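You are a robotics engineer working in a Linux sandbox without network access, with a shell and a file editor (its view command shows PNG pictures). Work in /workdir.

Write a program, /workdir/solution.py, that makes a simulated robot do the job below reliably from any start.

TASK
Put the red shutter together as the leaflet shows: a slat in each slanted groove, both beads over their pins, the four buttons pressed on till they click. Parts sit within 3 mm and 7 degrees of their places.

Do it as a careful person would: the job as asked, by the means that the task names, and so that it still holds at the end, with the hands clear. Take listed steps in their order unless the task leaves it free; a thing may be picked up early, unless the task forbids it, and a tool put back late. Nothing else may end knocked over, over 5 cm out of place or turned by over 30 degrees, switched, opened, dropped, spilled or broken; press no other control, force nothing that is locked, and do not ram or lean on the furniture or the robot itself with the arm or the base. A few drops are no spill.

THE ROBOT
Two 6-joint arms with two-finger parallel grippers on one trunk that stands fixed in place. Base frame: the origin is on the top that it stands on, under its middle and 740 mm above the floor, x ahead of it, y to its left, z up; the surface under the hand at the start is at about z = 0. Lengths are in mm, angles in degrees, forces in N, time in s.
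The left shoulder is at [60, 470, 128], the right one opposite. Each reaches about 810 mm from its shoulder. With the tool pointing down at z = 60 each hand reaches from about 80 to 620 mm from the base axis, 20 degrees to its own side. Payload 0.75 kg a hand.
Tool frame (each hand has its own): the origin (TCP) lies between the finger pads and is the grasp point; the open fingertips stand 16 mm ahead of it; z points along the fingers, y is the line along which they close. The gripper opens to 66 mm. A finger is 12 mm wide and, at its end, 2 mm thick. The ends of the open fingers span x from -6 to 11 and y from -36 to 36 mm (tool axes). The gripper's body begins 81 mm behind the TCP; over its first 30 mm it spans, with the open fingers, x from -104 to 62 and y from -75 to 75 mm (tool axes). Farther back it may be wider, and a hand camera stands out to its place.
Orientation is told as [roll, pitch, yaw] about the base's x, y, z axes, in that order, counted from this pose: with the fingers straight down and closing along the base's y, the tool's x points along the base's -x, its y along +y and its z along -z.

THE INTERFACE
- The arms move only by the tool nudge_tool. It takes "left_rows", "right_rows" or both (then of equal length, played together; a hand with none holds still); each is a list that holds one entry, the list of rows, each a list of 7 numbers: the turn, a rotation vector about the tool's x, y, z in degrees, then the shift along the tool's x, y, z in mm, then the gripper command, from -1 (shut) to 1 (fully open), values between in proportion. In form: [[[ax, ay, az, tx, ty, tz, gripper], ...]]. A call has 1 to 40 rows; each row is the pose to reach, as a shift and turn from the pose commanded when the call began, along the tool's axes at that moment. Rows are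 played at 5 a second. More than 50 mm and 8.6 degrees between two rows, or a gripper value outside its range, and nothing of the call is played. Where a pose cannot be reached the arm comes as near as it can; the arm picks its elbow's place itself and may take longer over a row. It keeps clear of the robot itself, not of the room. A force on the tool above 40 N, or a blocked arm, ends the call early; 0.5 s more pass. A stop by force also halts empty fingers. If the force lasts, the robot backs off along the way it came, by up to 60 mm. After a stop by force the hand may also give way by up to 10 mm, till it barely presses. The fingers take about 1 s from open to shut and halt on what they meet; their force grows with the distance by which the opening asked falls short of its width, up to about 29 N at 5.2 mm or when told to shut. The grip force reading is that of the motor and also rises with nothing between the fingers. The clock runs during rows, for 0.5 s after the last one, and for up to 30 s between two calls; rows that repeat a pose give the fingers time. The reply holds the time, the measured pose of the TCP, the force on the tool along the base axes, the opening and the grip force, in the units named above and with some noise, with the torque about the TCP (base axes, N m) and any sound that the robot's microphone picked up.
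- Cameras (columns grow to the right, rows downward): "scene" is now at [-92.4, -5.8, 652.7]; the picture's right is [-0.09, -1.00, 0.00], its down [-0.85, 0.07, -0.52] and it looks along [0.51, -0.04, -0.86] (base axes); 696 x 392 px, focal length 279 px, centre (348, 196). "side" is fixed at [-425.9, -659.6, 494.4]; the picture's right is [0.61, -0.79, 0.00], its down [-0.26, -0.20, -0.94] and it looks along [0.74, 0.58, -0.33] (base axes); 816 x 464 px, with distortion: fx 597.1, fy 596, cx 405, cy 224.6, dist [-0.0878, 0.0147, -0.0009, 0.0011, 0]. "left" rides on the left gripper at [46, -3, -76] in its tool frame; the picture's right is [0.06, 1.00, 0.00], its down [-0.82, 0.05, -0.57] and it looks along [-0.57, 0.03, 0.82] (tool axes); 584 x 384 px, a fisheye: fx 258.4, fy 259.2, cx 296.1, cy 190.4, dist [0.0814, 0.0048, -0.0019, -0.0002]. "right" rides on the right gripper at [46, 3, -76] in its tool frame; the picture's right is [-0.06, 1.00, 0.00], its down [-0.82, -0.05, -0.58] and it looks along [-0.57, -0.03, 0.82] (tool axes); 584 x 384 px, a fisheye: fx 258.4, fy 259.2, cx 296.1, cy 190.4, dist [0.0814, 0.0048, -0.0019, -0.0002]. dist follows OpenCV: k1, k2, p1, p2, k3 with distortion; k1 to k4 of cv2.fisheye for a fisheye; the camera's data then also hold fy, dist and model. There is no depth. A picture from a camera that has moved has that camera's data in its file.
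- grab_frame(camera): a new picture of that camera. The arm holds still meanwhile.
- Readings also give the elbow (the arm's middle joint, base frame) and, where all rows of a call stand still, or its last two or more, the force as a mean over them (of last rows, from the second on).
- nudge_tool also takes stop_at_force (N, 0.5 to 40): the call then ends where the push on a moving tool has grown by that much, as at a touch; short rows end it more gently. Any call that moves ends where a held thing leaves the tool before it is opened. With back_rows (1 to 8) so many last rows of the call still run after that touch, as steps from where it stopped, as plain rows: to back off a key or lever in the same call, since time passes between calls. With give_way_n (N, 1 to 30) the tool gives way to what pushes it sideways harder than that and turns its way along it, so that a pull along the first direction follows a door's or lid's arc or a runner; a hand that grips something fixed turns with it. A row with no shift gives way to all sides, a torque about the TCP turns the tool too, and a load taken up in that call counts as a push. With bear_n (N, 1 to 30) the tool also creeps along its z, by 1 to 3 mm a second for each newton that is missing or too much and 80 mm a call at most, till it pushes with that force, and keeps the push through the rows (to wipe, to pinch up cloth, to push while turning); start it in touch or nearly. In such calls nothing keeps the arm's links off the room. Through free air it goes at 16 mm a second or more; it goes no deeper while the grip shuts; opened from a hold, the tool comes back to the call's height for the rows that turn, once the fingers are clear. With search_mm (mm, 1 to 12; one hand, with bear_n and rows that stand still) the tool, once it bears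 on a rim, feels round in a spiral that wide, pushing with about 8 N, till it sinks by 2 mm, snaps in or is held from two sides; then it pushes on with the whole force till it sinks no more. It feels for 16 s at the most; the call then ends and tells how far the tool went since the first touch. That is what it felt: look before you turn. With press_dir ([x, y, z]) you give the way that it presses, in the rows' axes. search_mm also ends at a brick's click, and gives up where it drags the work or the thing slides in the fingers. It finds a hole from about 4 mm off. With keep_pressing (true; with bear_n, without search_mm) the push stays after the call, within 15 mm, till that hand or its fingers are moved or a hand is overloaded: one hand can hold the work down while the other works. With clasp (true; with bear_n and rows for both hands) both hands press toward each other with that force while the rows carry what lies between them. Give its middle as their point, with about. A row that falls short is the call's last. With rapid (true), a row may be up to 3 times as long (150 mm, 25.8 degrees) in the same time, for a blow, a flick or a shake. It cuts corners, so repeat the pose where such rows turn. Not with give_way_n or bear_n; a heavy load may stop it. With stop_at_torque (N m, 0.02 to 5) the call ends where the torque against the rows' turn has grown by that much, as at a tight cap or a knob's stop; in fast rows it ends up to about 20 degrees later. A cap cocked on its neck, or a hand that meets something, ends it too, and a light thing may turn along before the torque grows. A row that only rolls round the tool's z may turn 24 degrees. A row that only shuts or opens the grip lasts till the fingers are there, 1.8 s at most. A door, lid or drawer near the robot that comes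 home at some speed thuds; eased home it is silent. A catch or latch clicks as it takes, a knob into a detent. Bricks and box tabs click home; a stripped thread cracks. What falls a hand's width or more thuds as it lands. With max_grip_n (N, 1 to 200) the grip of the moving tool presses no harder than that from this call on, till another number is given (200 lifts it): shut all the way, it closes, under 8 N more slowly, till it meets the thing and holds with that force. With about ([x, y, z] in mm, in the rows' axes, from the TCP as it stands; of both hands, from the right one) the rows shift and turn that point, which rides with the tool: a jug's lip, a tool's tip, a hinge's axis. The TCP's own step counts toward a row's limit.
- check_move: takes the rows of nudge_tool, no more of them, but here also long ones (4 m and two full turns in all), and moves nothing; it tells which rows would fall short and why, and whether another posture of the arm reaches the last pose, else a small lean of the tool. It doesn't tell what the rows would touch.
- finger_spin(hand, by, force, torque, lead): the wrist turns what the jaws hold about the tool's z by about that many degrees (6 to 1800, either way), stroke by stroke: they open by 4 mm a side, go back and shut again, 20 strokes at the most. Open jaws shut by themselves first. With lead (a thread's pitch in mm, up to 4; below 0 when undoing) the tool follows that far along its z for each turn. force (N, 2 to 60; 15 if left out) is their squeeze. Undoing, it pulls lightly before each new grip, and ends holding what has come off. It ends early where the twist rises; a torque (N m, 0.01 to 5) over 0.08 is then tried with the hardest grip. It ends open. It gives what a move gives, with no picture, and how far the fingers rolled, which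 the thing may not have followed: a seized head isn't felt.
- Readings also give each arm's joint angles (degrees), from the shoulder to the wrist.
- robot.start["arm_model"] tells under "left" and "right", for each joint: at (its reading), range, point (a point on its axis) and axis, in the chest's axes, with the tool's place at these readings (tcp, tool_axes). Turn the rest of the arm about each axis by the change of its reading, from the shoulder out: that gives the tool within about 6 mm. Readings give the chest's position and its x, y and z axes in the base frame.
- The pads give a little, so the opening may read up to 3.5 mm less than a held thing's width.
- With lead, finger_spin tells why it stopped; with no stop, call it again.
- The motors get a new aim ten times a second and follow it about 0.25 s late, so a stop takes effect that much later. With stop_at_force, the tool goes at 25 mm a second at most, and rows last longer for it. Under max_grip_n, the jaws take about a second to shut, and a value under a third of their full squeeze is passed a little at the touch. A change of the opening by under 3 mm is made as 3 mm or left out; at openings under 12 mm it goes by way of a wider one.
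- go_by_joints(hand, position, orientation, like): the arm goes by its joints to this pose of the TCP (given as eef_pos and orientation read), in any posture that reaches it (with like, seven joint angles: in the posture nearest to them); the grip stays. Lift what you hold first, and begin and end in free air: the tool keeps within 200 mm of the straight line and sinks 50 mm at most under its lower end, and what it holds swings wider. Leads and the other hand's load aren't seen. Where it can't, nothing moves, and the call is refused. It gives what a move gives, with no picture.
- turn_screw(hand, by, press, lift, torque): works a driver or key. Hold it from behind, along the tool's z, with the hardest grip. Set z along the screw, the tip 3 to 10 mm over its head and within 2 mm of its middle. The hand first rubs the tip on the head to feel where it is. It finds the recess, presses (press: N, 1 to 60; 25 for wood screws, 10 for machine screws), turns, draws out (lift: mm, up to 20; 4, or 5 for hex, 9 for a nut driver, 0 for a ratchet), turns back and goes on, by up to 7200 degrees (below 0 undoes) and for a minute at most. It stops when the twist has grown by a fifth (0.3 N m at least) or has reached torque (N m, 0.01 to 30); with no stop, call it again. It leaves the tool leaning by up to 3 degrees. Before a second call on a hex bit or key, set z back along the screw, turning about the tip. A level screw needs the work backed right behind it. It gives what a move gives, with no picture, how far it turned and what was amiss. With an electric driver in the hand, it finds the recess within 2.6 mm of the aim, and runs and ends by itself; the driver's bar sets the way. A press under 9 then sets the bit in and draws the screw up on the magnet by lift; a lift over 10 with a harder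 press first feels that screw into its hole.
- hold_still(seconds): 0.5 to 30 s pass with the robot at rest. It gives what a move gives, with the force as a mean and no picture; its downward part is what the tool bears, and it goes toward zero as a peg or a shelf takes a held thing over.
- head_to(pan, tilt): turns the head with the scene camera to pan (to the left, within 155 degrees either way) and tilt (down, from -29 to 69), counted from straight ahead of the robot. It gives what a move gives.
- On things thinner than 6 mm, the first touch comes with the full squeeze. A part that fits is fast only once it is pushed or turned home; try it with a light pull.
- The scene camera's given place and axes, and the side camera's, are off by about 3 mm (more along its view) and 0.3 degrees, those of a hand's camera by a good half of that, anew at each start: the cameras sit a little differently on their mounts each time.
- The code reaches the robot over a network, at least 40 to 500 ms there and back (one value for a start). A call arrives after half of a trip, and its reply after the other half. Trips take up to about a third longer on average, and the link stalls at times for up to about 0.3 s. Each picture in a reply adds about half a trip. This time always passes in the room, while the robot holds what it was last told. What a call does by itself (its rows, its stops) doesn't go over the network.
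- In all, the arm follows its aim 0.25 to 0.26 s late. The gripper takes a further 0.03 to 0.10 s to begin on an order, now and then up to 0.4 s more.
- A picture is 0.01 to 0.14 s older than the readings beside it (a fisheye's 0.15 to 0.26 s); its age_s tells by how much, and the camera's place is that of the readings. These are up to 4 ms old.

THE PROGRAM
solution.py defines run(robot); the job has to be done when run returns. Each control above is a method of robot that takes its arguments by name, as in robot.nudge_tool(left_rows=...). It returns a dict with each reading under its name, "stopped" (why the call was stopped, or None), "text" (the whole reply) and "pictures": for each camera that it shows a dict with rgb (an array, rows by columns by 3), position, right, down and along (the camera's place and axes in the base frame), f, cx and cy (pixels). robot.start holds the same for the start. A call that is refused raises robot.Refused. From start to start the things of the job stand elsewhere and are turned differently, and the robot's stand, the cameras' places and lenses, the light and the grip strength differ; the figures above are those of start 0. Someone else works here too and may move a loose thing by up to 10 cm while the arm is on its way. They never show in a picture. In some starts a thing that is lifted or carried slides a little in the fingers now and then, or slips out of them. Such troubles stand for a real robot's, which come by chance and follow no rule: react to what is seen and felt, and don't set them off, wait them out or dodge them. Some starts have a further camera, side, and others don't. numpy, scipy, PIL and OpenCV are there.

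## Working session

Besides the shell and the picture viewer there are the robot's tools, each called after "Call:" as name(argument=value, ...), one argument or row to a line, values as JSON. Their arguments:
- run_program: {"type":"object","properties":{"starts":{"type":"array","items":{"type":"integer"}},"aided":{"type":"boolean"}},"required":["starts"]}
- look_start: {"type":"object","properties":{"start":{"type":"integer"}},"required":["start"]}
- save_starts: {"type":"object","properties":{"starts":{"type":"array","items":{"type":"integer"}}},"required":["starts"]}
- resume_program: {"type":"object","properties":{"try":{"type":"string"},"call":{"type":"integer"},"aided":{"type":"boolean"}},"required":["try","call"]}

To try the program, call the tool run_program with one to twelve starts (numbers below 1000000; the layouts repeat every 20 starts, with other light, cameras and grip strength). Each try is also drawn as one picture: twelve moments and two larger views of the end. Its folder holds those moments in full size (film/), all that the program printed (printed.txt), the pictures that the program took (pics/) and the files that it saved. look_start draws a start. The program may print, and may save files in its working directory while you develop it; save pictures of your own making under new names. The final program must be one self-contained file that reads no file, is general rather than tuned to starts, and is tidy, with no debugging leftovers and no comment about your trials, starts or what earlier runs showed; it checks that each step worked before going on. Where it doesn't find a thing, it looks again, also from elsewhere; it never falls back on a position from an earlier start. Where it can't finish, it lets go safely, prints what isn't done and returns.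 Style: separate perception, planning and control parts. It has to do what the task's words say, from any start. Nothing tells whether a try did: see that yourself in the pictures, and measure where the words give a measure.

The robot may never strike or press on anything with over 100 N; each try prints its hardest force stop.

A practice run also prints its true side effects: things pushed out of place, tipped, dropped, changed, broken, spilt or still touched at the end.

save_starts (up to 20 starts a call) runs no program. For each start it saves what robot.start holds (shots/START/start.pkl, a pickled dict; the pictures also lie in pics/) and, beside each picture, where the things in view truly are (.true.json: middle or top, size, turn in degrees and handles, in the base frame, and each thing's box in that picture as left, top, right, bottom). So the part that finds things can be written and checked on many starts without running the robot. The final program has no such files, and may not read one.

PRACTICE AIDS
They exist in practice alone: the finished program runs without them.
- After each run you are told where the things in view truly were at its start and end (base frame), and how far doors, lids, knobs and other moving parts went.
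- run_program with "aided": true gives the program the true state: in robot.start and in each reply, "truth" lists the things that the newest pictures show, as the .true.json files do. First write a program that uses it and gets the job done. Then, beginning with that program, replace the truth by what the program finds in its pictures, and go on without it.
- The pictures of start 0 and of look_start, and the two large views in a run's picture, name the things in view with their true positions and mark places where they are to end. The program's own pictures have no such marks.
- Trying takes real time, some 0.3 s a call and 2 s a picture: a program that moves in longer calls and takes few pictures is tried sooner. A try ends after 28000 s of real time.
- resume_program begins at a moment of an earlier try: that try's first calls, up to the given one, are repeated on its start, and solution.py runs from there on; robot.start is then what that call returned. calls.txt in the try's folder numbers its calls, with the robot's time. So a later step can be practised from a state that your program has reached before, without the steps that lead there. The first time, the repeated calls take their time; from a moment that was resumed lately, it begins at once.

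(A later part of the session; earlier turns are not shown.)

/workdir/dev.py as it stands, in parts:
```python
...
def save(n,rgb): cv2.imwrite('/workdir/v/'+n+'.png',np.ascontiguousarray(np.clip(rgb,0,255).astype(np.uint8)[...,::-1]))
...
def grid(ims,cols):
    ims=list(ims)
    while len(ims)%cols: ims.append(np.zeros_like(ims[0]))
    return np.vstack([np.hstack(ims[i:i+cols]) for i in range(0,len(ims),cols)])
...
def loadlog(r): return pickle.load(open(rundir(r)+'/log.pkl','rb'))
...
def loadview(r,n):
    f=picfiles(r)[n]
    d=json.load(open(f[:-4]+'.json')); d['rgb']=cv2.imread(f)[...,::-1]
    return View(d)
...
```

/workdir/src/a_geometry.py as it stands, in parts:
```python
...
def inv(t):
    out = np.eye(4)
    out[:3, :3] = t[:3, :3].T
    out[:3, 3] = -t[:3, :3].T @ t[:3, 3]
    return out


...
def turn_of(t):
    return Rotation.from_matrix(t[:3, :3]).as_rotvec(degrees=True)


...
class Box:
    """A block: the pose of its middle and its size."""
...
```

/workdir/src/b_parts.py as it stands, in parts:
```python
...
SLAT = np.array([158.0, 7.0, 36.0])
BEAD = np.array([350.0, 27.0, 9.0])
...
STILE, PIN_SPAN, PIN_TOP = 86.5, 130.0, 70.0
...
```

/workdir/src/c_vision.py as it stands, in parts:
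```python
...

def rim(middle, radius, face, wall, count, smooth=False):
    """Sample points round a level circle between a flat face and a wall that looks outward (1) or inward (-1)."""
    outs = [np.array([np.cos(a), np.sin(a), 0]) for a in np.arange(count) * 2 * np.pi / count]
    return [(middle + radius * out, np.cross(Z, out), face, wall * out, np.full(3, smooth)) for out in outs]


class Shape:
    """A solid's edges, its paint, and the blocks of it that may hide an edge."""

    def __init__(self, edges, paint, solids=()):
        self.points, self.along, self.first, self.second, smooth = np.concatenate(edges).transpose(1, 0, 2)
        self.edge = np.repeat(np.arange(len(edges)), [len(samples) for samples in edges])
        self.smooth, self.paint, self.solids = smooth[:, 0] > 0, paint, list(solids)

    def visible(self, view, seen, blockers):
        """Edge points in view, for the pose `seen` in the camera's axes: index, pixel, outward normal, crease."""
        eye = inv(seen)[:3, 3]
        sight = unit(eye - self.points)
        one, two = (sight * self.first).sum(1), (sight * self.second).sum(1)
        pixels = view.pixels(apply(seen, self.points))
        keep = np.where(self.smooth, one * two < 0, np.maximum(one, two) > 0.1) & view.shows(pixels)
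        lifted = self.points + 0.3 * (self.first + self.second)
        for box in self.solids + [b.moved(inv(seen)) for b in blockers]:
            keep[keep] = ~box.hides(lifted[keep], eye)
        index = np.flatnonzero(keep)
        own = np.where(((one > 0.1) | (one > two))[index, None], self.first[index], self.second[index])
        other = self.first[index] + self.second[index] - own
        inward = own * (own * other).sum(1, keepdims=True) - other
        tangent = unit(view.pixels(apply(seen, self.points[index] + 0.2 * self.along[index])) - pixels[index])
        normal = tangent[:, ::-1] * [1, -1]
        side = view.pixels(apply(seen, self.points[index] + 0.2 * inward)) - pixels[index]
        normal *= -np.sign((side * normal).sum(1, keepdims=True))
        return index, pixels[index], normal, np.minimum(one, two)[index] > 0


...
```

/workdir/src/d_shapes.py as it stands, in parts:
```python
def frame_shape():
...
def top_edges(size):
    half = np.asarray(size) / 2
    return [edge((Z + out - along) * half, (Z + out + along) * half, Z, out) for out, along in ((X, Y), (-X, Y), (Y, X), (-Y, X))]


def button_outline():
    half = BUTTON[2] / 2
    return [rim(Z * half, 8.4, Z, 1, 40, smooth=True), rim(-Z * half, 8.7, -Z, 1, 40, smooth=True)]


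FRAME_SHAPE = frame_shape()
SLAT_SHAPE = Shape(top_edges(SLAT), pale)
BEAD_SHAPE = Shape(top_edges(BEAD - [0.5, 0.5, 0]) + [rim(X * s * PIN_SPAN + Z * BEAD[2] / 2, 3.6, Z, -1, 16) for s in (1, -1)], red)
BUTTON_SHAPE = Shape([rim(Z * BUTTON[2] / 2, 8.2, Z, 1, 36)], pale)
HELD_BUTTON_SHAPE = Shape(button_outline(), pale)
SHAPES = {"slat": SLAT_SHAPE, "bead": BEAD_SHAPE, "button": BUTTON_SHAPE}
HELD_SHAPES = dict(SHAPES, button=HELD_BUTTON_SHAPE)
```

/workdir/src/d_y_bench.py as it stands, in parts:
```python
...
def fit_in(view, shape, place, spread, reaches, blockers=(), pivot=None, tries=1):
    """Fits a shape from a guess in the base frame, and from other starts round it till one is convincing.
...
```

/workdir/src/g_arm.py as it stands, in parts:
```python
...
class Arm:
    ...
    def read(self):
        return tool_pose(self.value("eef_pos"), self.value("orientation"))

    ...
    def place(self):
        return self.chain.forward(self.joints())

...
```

View /workdir/v/a.png

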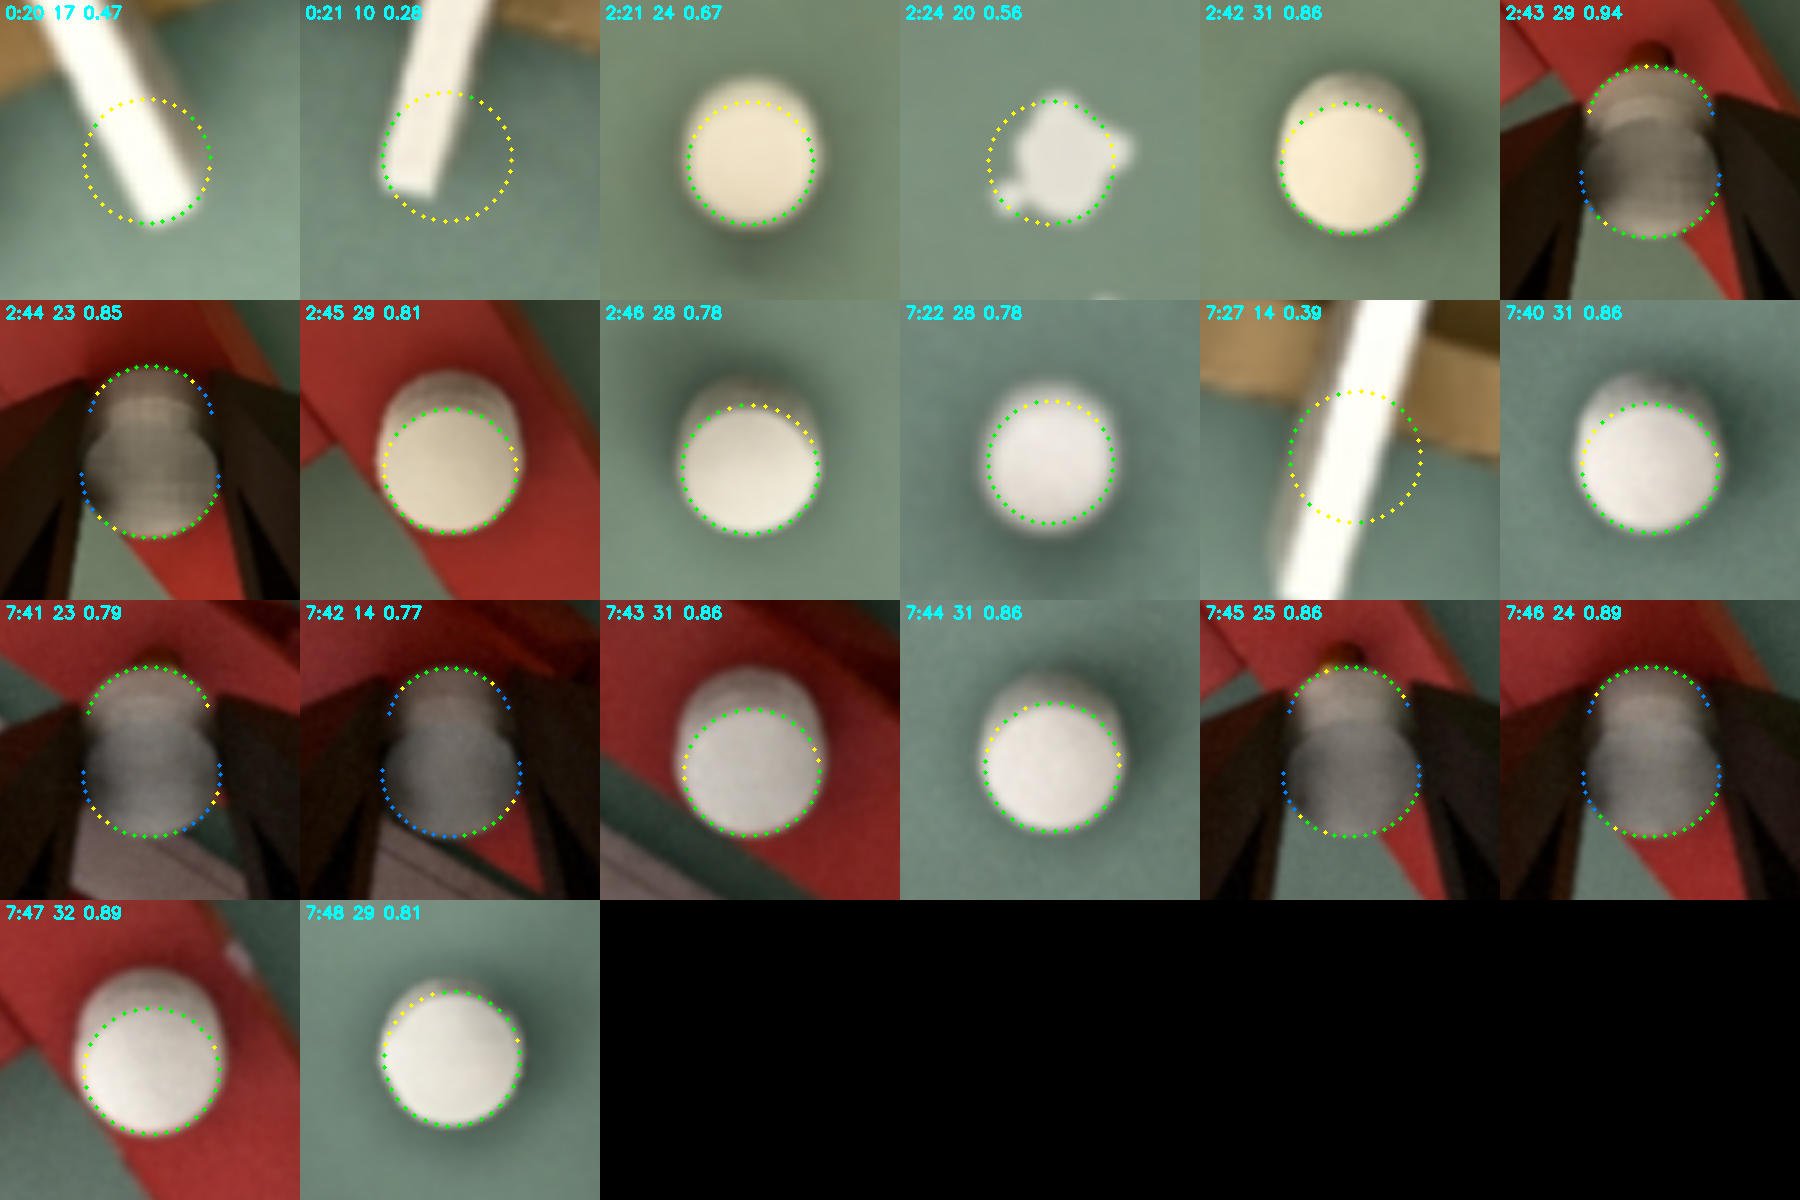

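```bash
cd /workdir && cat >> dev.py <<'EOF'
def calls(r,p0,p1,side=None):
    L=loadlog(r); pic={l[1]:l[2] for l in L if l[0]=='pic'}
    for l in L:
        if l[0]=='call' and pic[p0]<=l[1]<=pic.get(p1,1e9):
            k,rep=l[3],l[4]
            if l[2]=='grab_frame': print(l[1],'pic',[n for n in pic if pic[n]==l[1]],k); continue
            for s in ('left','right'):
                if s+'_rows' in k or k.get('hand')==s: print(l[1],l[2],s,len(k[s+'_rows'][0]) if s+'_rows' in k else '',rep['clock'],rep[s+'_eef_pos'],rep[s+'_orientation'],'F',rep[s+'_wrist_force'],'w',rep[s+'_width'],rep[s+'_grasp_force'],rep['stopped'] or '')
EOF
python - <<'EOF'
from dev import *
calls('014_start7',40,46)
ims=[]
for r,n in (('014_start7',41),('014_start7',45),('014_start7',42),('014_start7',46),('014_start2',43),('014_start2',44)):
    v=loadview(r,n); ims.append(cv2.resize(v.rgb[70:190,235:355]*1.6,None,fx=5,fy=5,interpolation=cv2.INTER_CUBIC))
save('a',grid(ims,3))
EOF
```

```text
117 pic [40] {'camera': 'right'}
118 nudge_tool right 10 347.9 [58.5, -286.0, 21.6] [1.8, 0.4, 76.1] F [-0.1, 0.4, 3.5] w 33.8 0.1 
119 nudge_tool right 2 349.4 [58.1, -286.2, 21.4] [1.8, 0.5, 76.0] F [2.1, 0.5, 5.4] w 16.7 30.6 
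120 nudge_tool right 9 352.0 [58.1, -286.4, 65.2] [1.9, 0.6, 76.0] F [0.0, -0.5, -4.9] w 16.7 31.1 
121 nudge_tool right 16 358.3 [428.4, -161.3, 106.4] [2.0, 0.3, 37.1] F [-8.2, -6.5, -1.6] w 16.7 31.3 
122 pic [41] {'camera': 'right'}
123 nudge_tool right 5 361.3 [426.9, -160.4, 97.5] [2.2, 0.6, 36.6] F [1.9, 0.8, 3.4] w 16.7 30.9 
124 nudge_tool right 5 363.0 [426.7, -161.0, 96.6] [2.1, 0.7, 36.6] F [6.3, 4.6, 2.0] w 16.7 31.9 
125 nudge_tool right 5 364.8 [427.2, -160.2, 96.7] [2.2, 0.3, 36.8] F [4.9, 3.9, 0.0] w 16.7 31.1 
126 nudge_tool right 5 366.6 [426.6, -161.2, 96.7] [2.1, 0.7, 36.7] F [-7.3, -7.3, -2.2] w 16.7 30.7 
127 nudge_tool right 8 369.0 [426.5, -160.6, 85.4] [2.1, 0.5, 36.6] F [1.5, 1.1, 3.8] w 16.7 30.9 
128 nudge_tool right 2 370.1 [426.2, -161.0, 83.2] [2.1, 0.6, 36.6] F [2.7, 1.9, 5.6] w 16.7 31.2 
129 nudge_tool right 2 371.3 [426.2, -161.0, 82.0] [2.1, 0.5, 36.6] F [5.7, 5.3, 14.3] w 16.7 30.9 
130 nudge_tool right 2 372.5 [425.3, -161.9, 77.5] [2.0, 0.7, 36.6] F [5.5, 4.2, 13.7] w 16.0 30.8 
131 nudge_tool right 2 373.6 [425.2, -162.0, 77.1] [1.9, 0.6, 36.7] F [4.6, 4.1, 22.8] w 15.6 30.9 
132 nudge_tool right 2 374.8 [425.2, -162.0, 77.1] [1.9, 0.6, 36.7] F [4.3, 2.9, 27.0] w 15.6 30.6 
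133 nudge_tool right 2 376.0 [425.2, -162.0, 77.1] [1.9, 0.5, 36.7] F [5.8, 5.9, 32.4] w 15.6 31.0 
134 nudge_tool right 2 377.3 [425.3, -161.9, 77.4] [2.0, 0.5, 36.6] F [3.8, 3.2, 4.3] w 15.6 31.2 stopped in row 2 (right hand): the force on the tool passed its limit at 40 N (the readings are from after the stop); the commanded pose is now the measured one
135 nudge_tool right 2 378.5 [425.4, -161.9, 77.4] [2.0, 0.4, 36.6] F [3.4, 2.7, 1.9] w 15.6 30.9 
136 pic [42] {'camera': 'right'}
137 nudge_tool right 2 381.1 [425.6, -162.4, 77.5] [1.8, 0.4, 36.6] F [-1.7, -1.3, -0.6] w 27.7 0.0 
138 nudge_tool right 8 383.4 [425.2, -162.9, 108.5] [1.8, 0.7, 36.7] F [1.0, -0.1, -4.5] w 27.7 0.0 
139 nudge_tool right 2 385.0 [425.2, -163.1, 110.3] [1.7, 0.8, 36.7] F [0.5, 0.4, -4.1] w 59.7 0.2 
140 pic [43] {'camera': 'right'}
141 go_by_joints right  389.4 [425.4, -162.5, 112.0] [1.8, 0.5, 36.7] F [1.0, 1.8, -0.5] w 59.7 0.0 
142 nudge_tool right 11 394.3 [213.1, -282.1, 70.2] [1.3, -0.3, 56.6] F [3.9, 4.5, 1.2] w 33.8 0.1 
143 pic [44] {'camera': 'right'}
144 nudge_tool right 10 398.2 [210.5, -281.8, 18.3] [1.7, -0.8, 56.7] F [0.6, 1.4, 4.0] w 33.8 0.1 
145 nudge_tool right 2 399.8 [210.0, -282.1, 17.4] [1.7, -0.6, 56.7] F [-0.5, 0.4, 1.9] w 16.0 31.3 
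146 nudge_tool right 9 402.3 [210.1, -281.9, 62.0] [1.8, -0.7, 57.0] F [0.0, -0.6, -5.9] w 16.0 30.7 
147 nudge_tool right 9 407.4 [252.0, -160.6, 105.2] [2.1, 0.4, 56.6] F [-4.0, -6.3, -2.6] w 16.0 30.4 
148 pic [45] {'camera': 'right'}
149 nudge_tool right 5 410.6 [252.0, -160.0, 96.9] [2.2, 0.3, 56.7] F [0.4, 1.5, 3.3] w 16.0 30.8 
150 nudge_tool right 9 413.2 [253.6, -160.8, 85.1] [1.9, 0.4, 56.2] F [1.1, 0.8, 3.8] w 16.0 30.8 
151 nudge_tool right 2 414.4 [253.5, -161.4, 83.3] [1.8, 0.4, 56.2] F [2.1, 2.9, 3.8] w 16.0 31.0 
152 nudge_tool right 2 415.6 [252.7, -162.3, 79.1] [1.9, 0.7, 56.1] F [1.5, 4.4, 5.4] w 16.0 31.1 
153 nudge_tool right 2 416.8 [252.6, -162.4, 77.5] [1.8, 0.6, 56.1] F [0.1, 0.4, 13.0] w 16.0 31.1 
154 nudge_tool right 2 417.9 [252.6, -162.4, 77.4] [1.8, 0.6, 56.1] F [2.3, 3.4, 24.7] w 16.0 31.1 
155 nudge_tool right 2 419.1 [252.7, -162.4, 77.3] [1.9, 0.6, 56.1] F [3.3, 3.6, 27.6] w 16.0 30.3 
156 nudge_tool right 2 420.2 [252.7, -162.4, 77.3] [1.8, 0.6, 56.1] F [1.1, -0.2, 30.5] w 16.0 31.0 
157 nudge_tool right 2 421.5 [252.6, -162.4, 77.4] [1.9, 0.6, 56.1] F [-1.3, -2.0, 1.5] w 16.0 31.0 stopped in row 2 (right hand): the force on the tool passed its limit at 40 N (the readings are from after the stop); the commanded pose is now the measured one
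158 nudge_tool right 2 422.7 [252.6, -162.4, 77.5] [1.9, 0.6, 56.1] F [-0.9, -0.5, -0.3] w 16.0 30.5 
159 pic [46] {'camera': 'right'}
```

View /workdir/v/a.png

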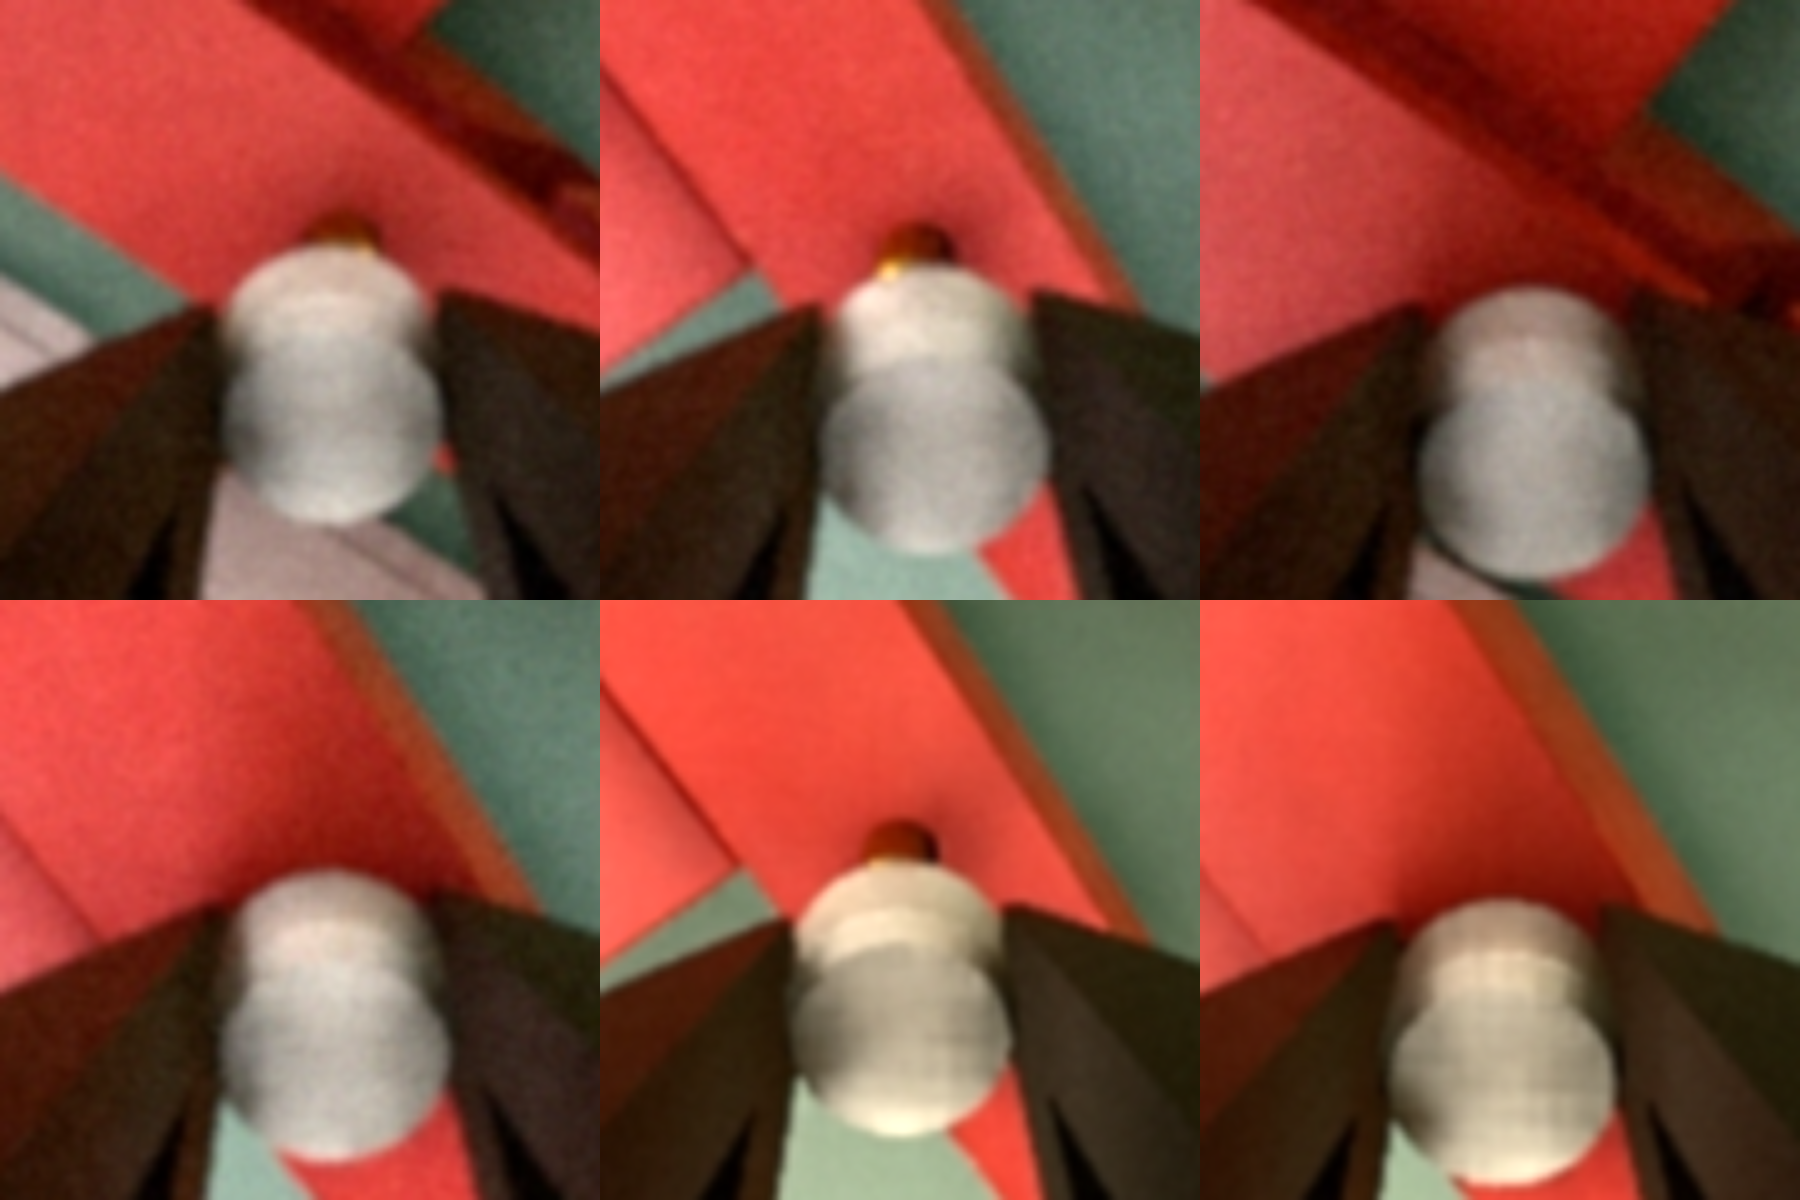

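```bash
cd /workdir && python - <<'EOF'
p='src/c_vision.py'; s=open(p).read()
old=s[s.index("def rim("):s.index("class Shape:")]
new='''def rim(middle, radius, count, first, second, smooth=False):
    """Sample points round a level circle between two faces, whose normals rise by these angles from outward."""
    outs = [np.array([np.cos(a), np.sin(a), 0]) for a in np.arange(count) * 2 * np.pi / count]
    normal = lambda out, rise: out * np.cos(np.radians(rise)) + Z * np.sin(np.radians(rise))
    return [(middle + radius * out, np.cross(Z, out), normal(out, first), normal(out, second), np.full(3, smooth)) for out in outs]


'''
s=s.replace(old,new)
open(p,'w').write(s)
p='src/d_shapes.py'; s=open(p).read()
old=s[s.index("def button_outline"):]
new='''FRAME_SHAPE = frame_shape()
SLAT_SHAPE = Shape(top_edges(SLAT), pale)
BEAD_SHAPE = Shape(top_edges(BEAD - [0.5, 0.5, 0]) + [rim(X * s * PIN_SPAN + Z * 4.5, 3.6, 16, 90, 180) for s in (1, -1)], red)
CAP_SHAPE = Shape([rim(Z * 8, 7.85, 36, 90, 9)], pale)
BUTTON_SHAPE = Shape([rim(Z * 8, 7.8, 48, 90, 9, True) + rim(Z * 1.5, 8.7, 48, 9, 0, True), rim(-Z * 8, 8.3, 48, 0, -90, True)], pale)
SHAPES = {"slat": [SLAT_SHAPE], "bead": [BEAD_SHAPE], "button": [BUTTON_SHAPE, CAP_SHAPE]}
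'''
s=s.replace(old,new)
open(p,'w').write(s)
EOF
cat > t14.py <<'EOF'
from dev import *
ims=[]
for r in ('014_start0','014_start2','014_start7'):
    L=loadlog(r); first={}
    for l in L:
        if l[0]=='fit' and l[3]=='BUTTON_SHAPE' and l[1] not in first: first[l[1]]=l
    for n,l in first.items():
        v=loadview(r,n); v.place=l[12]; held=l[5][0]==3
        P=v.place@l[4]; bl=[Box(v.place@a,b) for a,b in l[8]]
        if held:
            f=fit_in(v,BUTTON_SHAPE,P,[2,1,2.5,.1,1.5,.1],(8,5,3,2),bl,v.place@l[7],30); e=inv(v.place@l[7])@f.place; e0=inv(l[7])@l[4]
            print(r,n,'held',f.count,round(f.share,2),e0[:3,3],e[:3,3],turn_of(inv(e0)@e))
        else:
            fs=[fit_in(v,S,P,l[5],l[6],bl,None,30) for S in SHAPES['button']]
            print(r,n,l[5][0],P[:3,3],[(f.count,round(float(f.share),2),f.place[:3,3]) for f in fs])
EOF
python t14.py
```

```text
014_start0 17 6 [136.  20.   8.] [(31, 0.67, array([137.5 ,  20.04,   5.58])), (35, 0.97, array([134.08,  19.86,   8.04]))]
014_start0 18 6 [ 138.5 -334.5    8. ] [(34, 0.74, array([ 140.06, -334.65,    7.35])), (32, 0.89, array([ 137.36, -334.68,    8.04]))]
014_start0 19 6 [192.5 271.    8. ] [(25, 0.56, array([195.1 , 278.79,   5.58])), (36, 1.0, array([191.75, 278.83,   7.82]))]
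014_start0 20 6 [ 473.5 -282.5    8. ] [(20, 0.43, array([ 480.98, -278.92,    7.28])), (16, 0.44, array([ 480.17, -277.49,    5.6 ]))]
014_start0 21 6 [471.  353.5   8. ] [(13, 0.31, array([466.11, 352.06,   8.27])), (11, 0.31, array([478.22, 358.03,   7.82]))]
014_start0 30 6 [ 80.57 -57.55   7.82] [(28, 0.55, array([ 80.98, -57.99,   8.65])), (32, 0.89, array([ 80.86, -58.21,   7.96]))]
014_start2 20 6 [355.  460.5   8. ] [(31, 0.69, array([356.29, 460.32,   5.58])), (33, 0.92, array([353.24, 460.3 ,   8.04]))]
014_start2 21 6 [  23.  -167.5    8. ] [(48, 1.0, array([  23.12, -166.78,    8.03])), (23, 0.64, array([  26.59, -167.1 ,    8.25]))]
014_start2 22 6 [ 222.5 -434.5    8. ] [(29, 0.63, array([ 224.48, -433.59,    6.82])), (32, 0.89, array([ 221.26, -433.86,    8.04]))]
014_start2 23 6 [130.  292.5   8. ] [(30, 0.65, array([131.25, 293.68,   7.26])), (36, 1.0, array([128.07, 293.43,   8.05]))]
014_start2 24 6 [150. 215.   8.] [(18, 0.38, array([151.26, 212.34,   7.36])), (21, 0.58, array([148.93, 215.96,   7.78]))]
014_start2 25 6 [354.5 462.    8. ] [(37, 0.76, array([353.78, 460.19,   6.75])), (31, 0.86, array([353.72, 458.99,   8.02]))]
014_start2 42 6 [  23.06 -166.64    7.96] [(44, 0.91, array([  23.7 , -167.16,    7.89])), (29, 0.81, array([  23.54, -167.32,    7.95]))]
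014_start2 43 held 34 0.9 [ 2.93  0.   12.79] [ 3.3  -0.75 13.97] [-0.   -0.18  0.  ]
014_start2 44 held 28 0.81 [ 2.93  0.   12.79] [ 1.05 -0.66 10.67] [-0.   -0.15  0.  ]
014_start2 45 1 [ 260.08 -156.71   68.12] [(25, 0.89, array([ 259.23, -158.66,   68.81])), (29, 0.81, array([ 259.66, -157.8 ,   66.37]))]
014_start2 46 6 [131.45 293.47   9.74] [(39, 0.79, array([128.78, 294.25,   9.06])), (33, 0.92, array([128.51, 294.4 ,   9.72]))]
014_start7 22 6 [  64.  -284.5    8. ] [(48, 1.0, array([  62.7 , -284.55,    7.98])), (24, 0.67, array([  62.88, -284.28,    8.02]))]
014_start7 23 6 [ 216.  -282.5    8. ] [(33, 0.71, array([ 216.42, -282.79,    7.35])), (33, 0.92, array([ 213.69, -282.63,    8.04]))]
014_start7 24 6 [194.5 405.    8. ] [(29, 0.65, array([196.39, 406.41,   5.58])), (36, 1.0, array([193.  , 406.27,   8.04]))]
014_start7 25 6 [195.5 409.    8. ] [(24, 0.5, array([192.4 , 405.17,   7.93])), (34, 0.94, array([192.27, 405.07,   7.95]))]
014_start7 26 6 [73.  45.5  8. ] [(43, 0.89, array([73.48, 45.98,  7.97])), (33, 0.92, array([73.64, 45.84,  8.03]))]
014_start7 27 6 [448.5 363.5   8. ] [(20, 0.44, array([443.52, 366.54,   7.77])), (15, 0.42, array([454.2 , 362.94,   8.62]))]
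014_start7 40 6 [  63.12 -284.5     9.03] [(42, 0.86, array([  62.36, -286.01,    9.68])), (30, 0.83, array([  62.15, -285.79,    9.05]))]
014_start7 41 held 29 0.82 [ 2.56  0.   12.21] [ 3.77  0.37 13.32] [-0.19 -2.13  0.25]
014_start7 42 held 18 0.81 [ 2.56  0.   12.21] [1.19 0.45 9.96] [ 0.    0.05 -0.  ]
014_start7 43 1 [ 428.4  -160.88   68.02] [(24, 0.89, array([ 427.39, -161.14,   67.57])), (29, 0.81, array([ 426.98, -161.35,   68.34]))]
014_start7 44 6 [ 217.39 -282.8     7.26] [(40, 0.82, array([ 213.91, -283.93,    7.19])), (29, 0.81, array([ 213.57, -284.39,    8.58]))]
014_start7 45 held 29 0.83 [ 2.28  0.   11.93] [ 2.85  0.33 10.62] [ 0.    0.37 -0.  ]
014_start7 46 held 29 0.92 [ 2.28 -0.   11.93] [ 2.36  0.31 10.54] [ 0.    0.27 -0.  ]
014_start7 47 1 [ 255.4  -160.51   68.05] [(23, 0.85, array([ 254.95, -160.88,   65.51])), (29, 0.81, array([ 254.58, -161.42,   66.64]))]
014_start7 48 6 [73.2  45.94  6.66] [(42, 0.84, array([72.98, 44.84,  7.57])), (30, 0.83, array([72.81, 45.01,  6.76]))]
```

```bash
cd /workdir; ls; wc -l src/*
```

```text
bak
base_dev.py
dev.py
exp1.py
exp2.py
exp3.py
exp4.py
exp5.py
exp6.py
exp7.py
exp8.py
exp9.py
geo.py
hooks.py
kin1.py
meas1.py
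meas2.py
off.py
pics
plot.py
runs
sheet.py
shots
solution.py
src
start0
t1.py
t10.py
t11.py
t12.py
t13.py
t14.py
t2.py
t3.py
t4.py
t5.py
t6.py
t7.py
t8.py
t9.py
truth.py
v
    9 src/00_head.py
  119 src/a_geometry.py
   34 src/b_parts.py
  187 src/c_vision.py
   31 src/d_shapes.py
   94 src/d_x_search.py
  154 src/d_y_bench.py
  148 src/e_kinematics.py
  131 src/f_planning.py
  132 src/f_z_plans.py
  154 src/g_arm.py
  236 src/h_job.py
 1429 total
```

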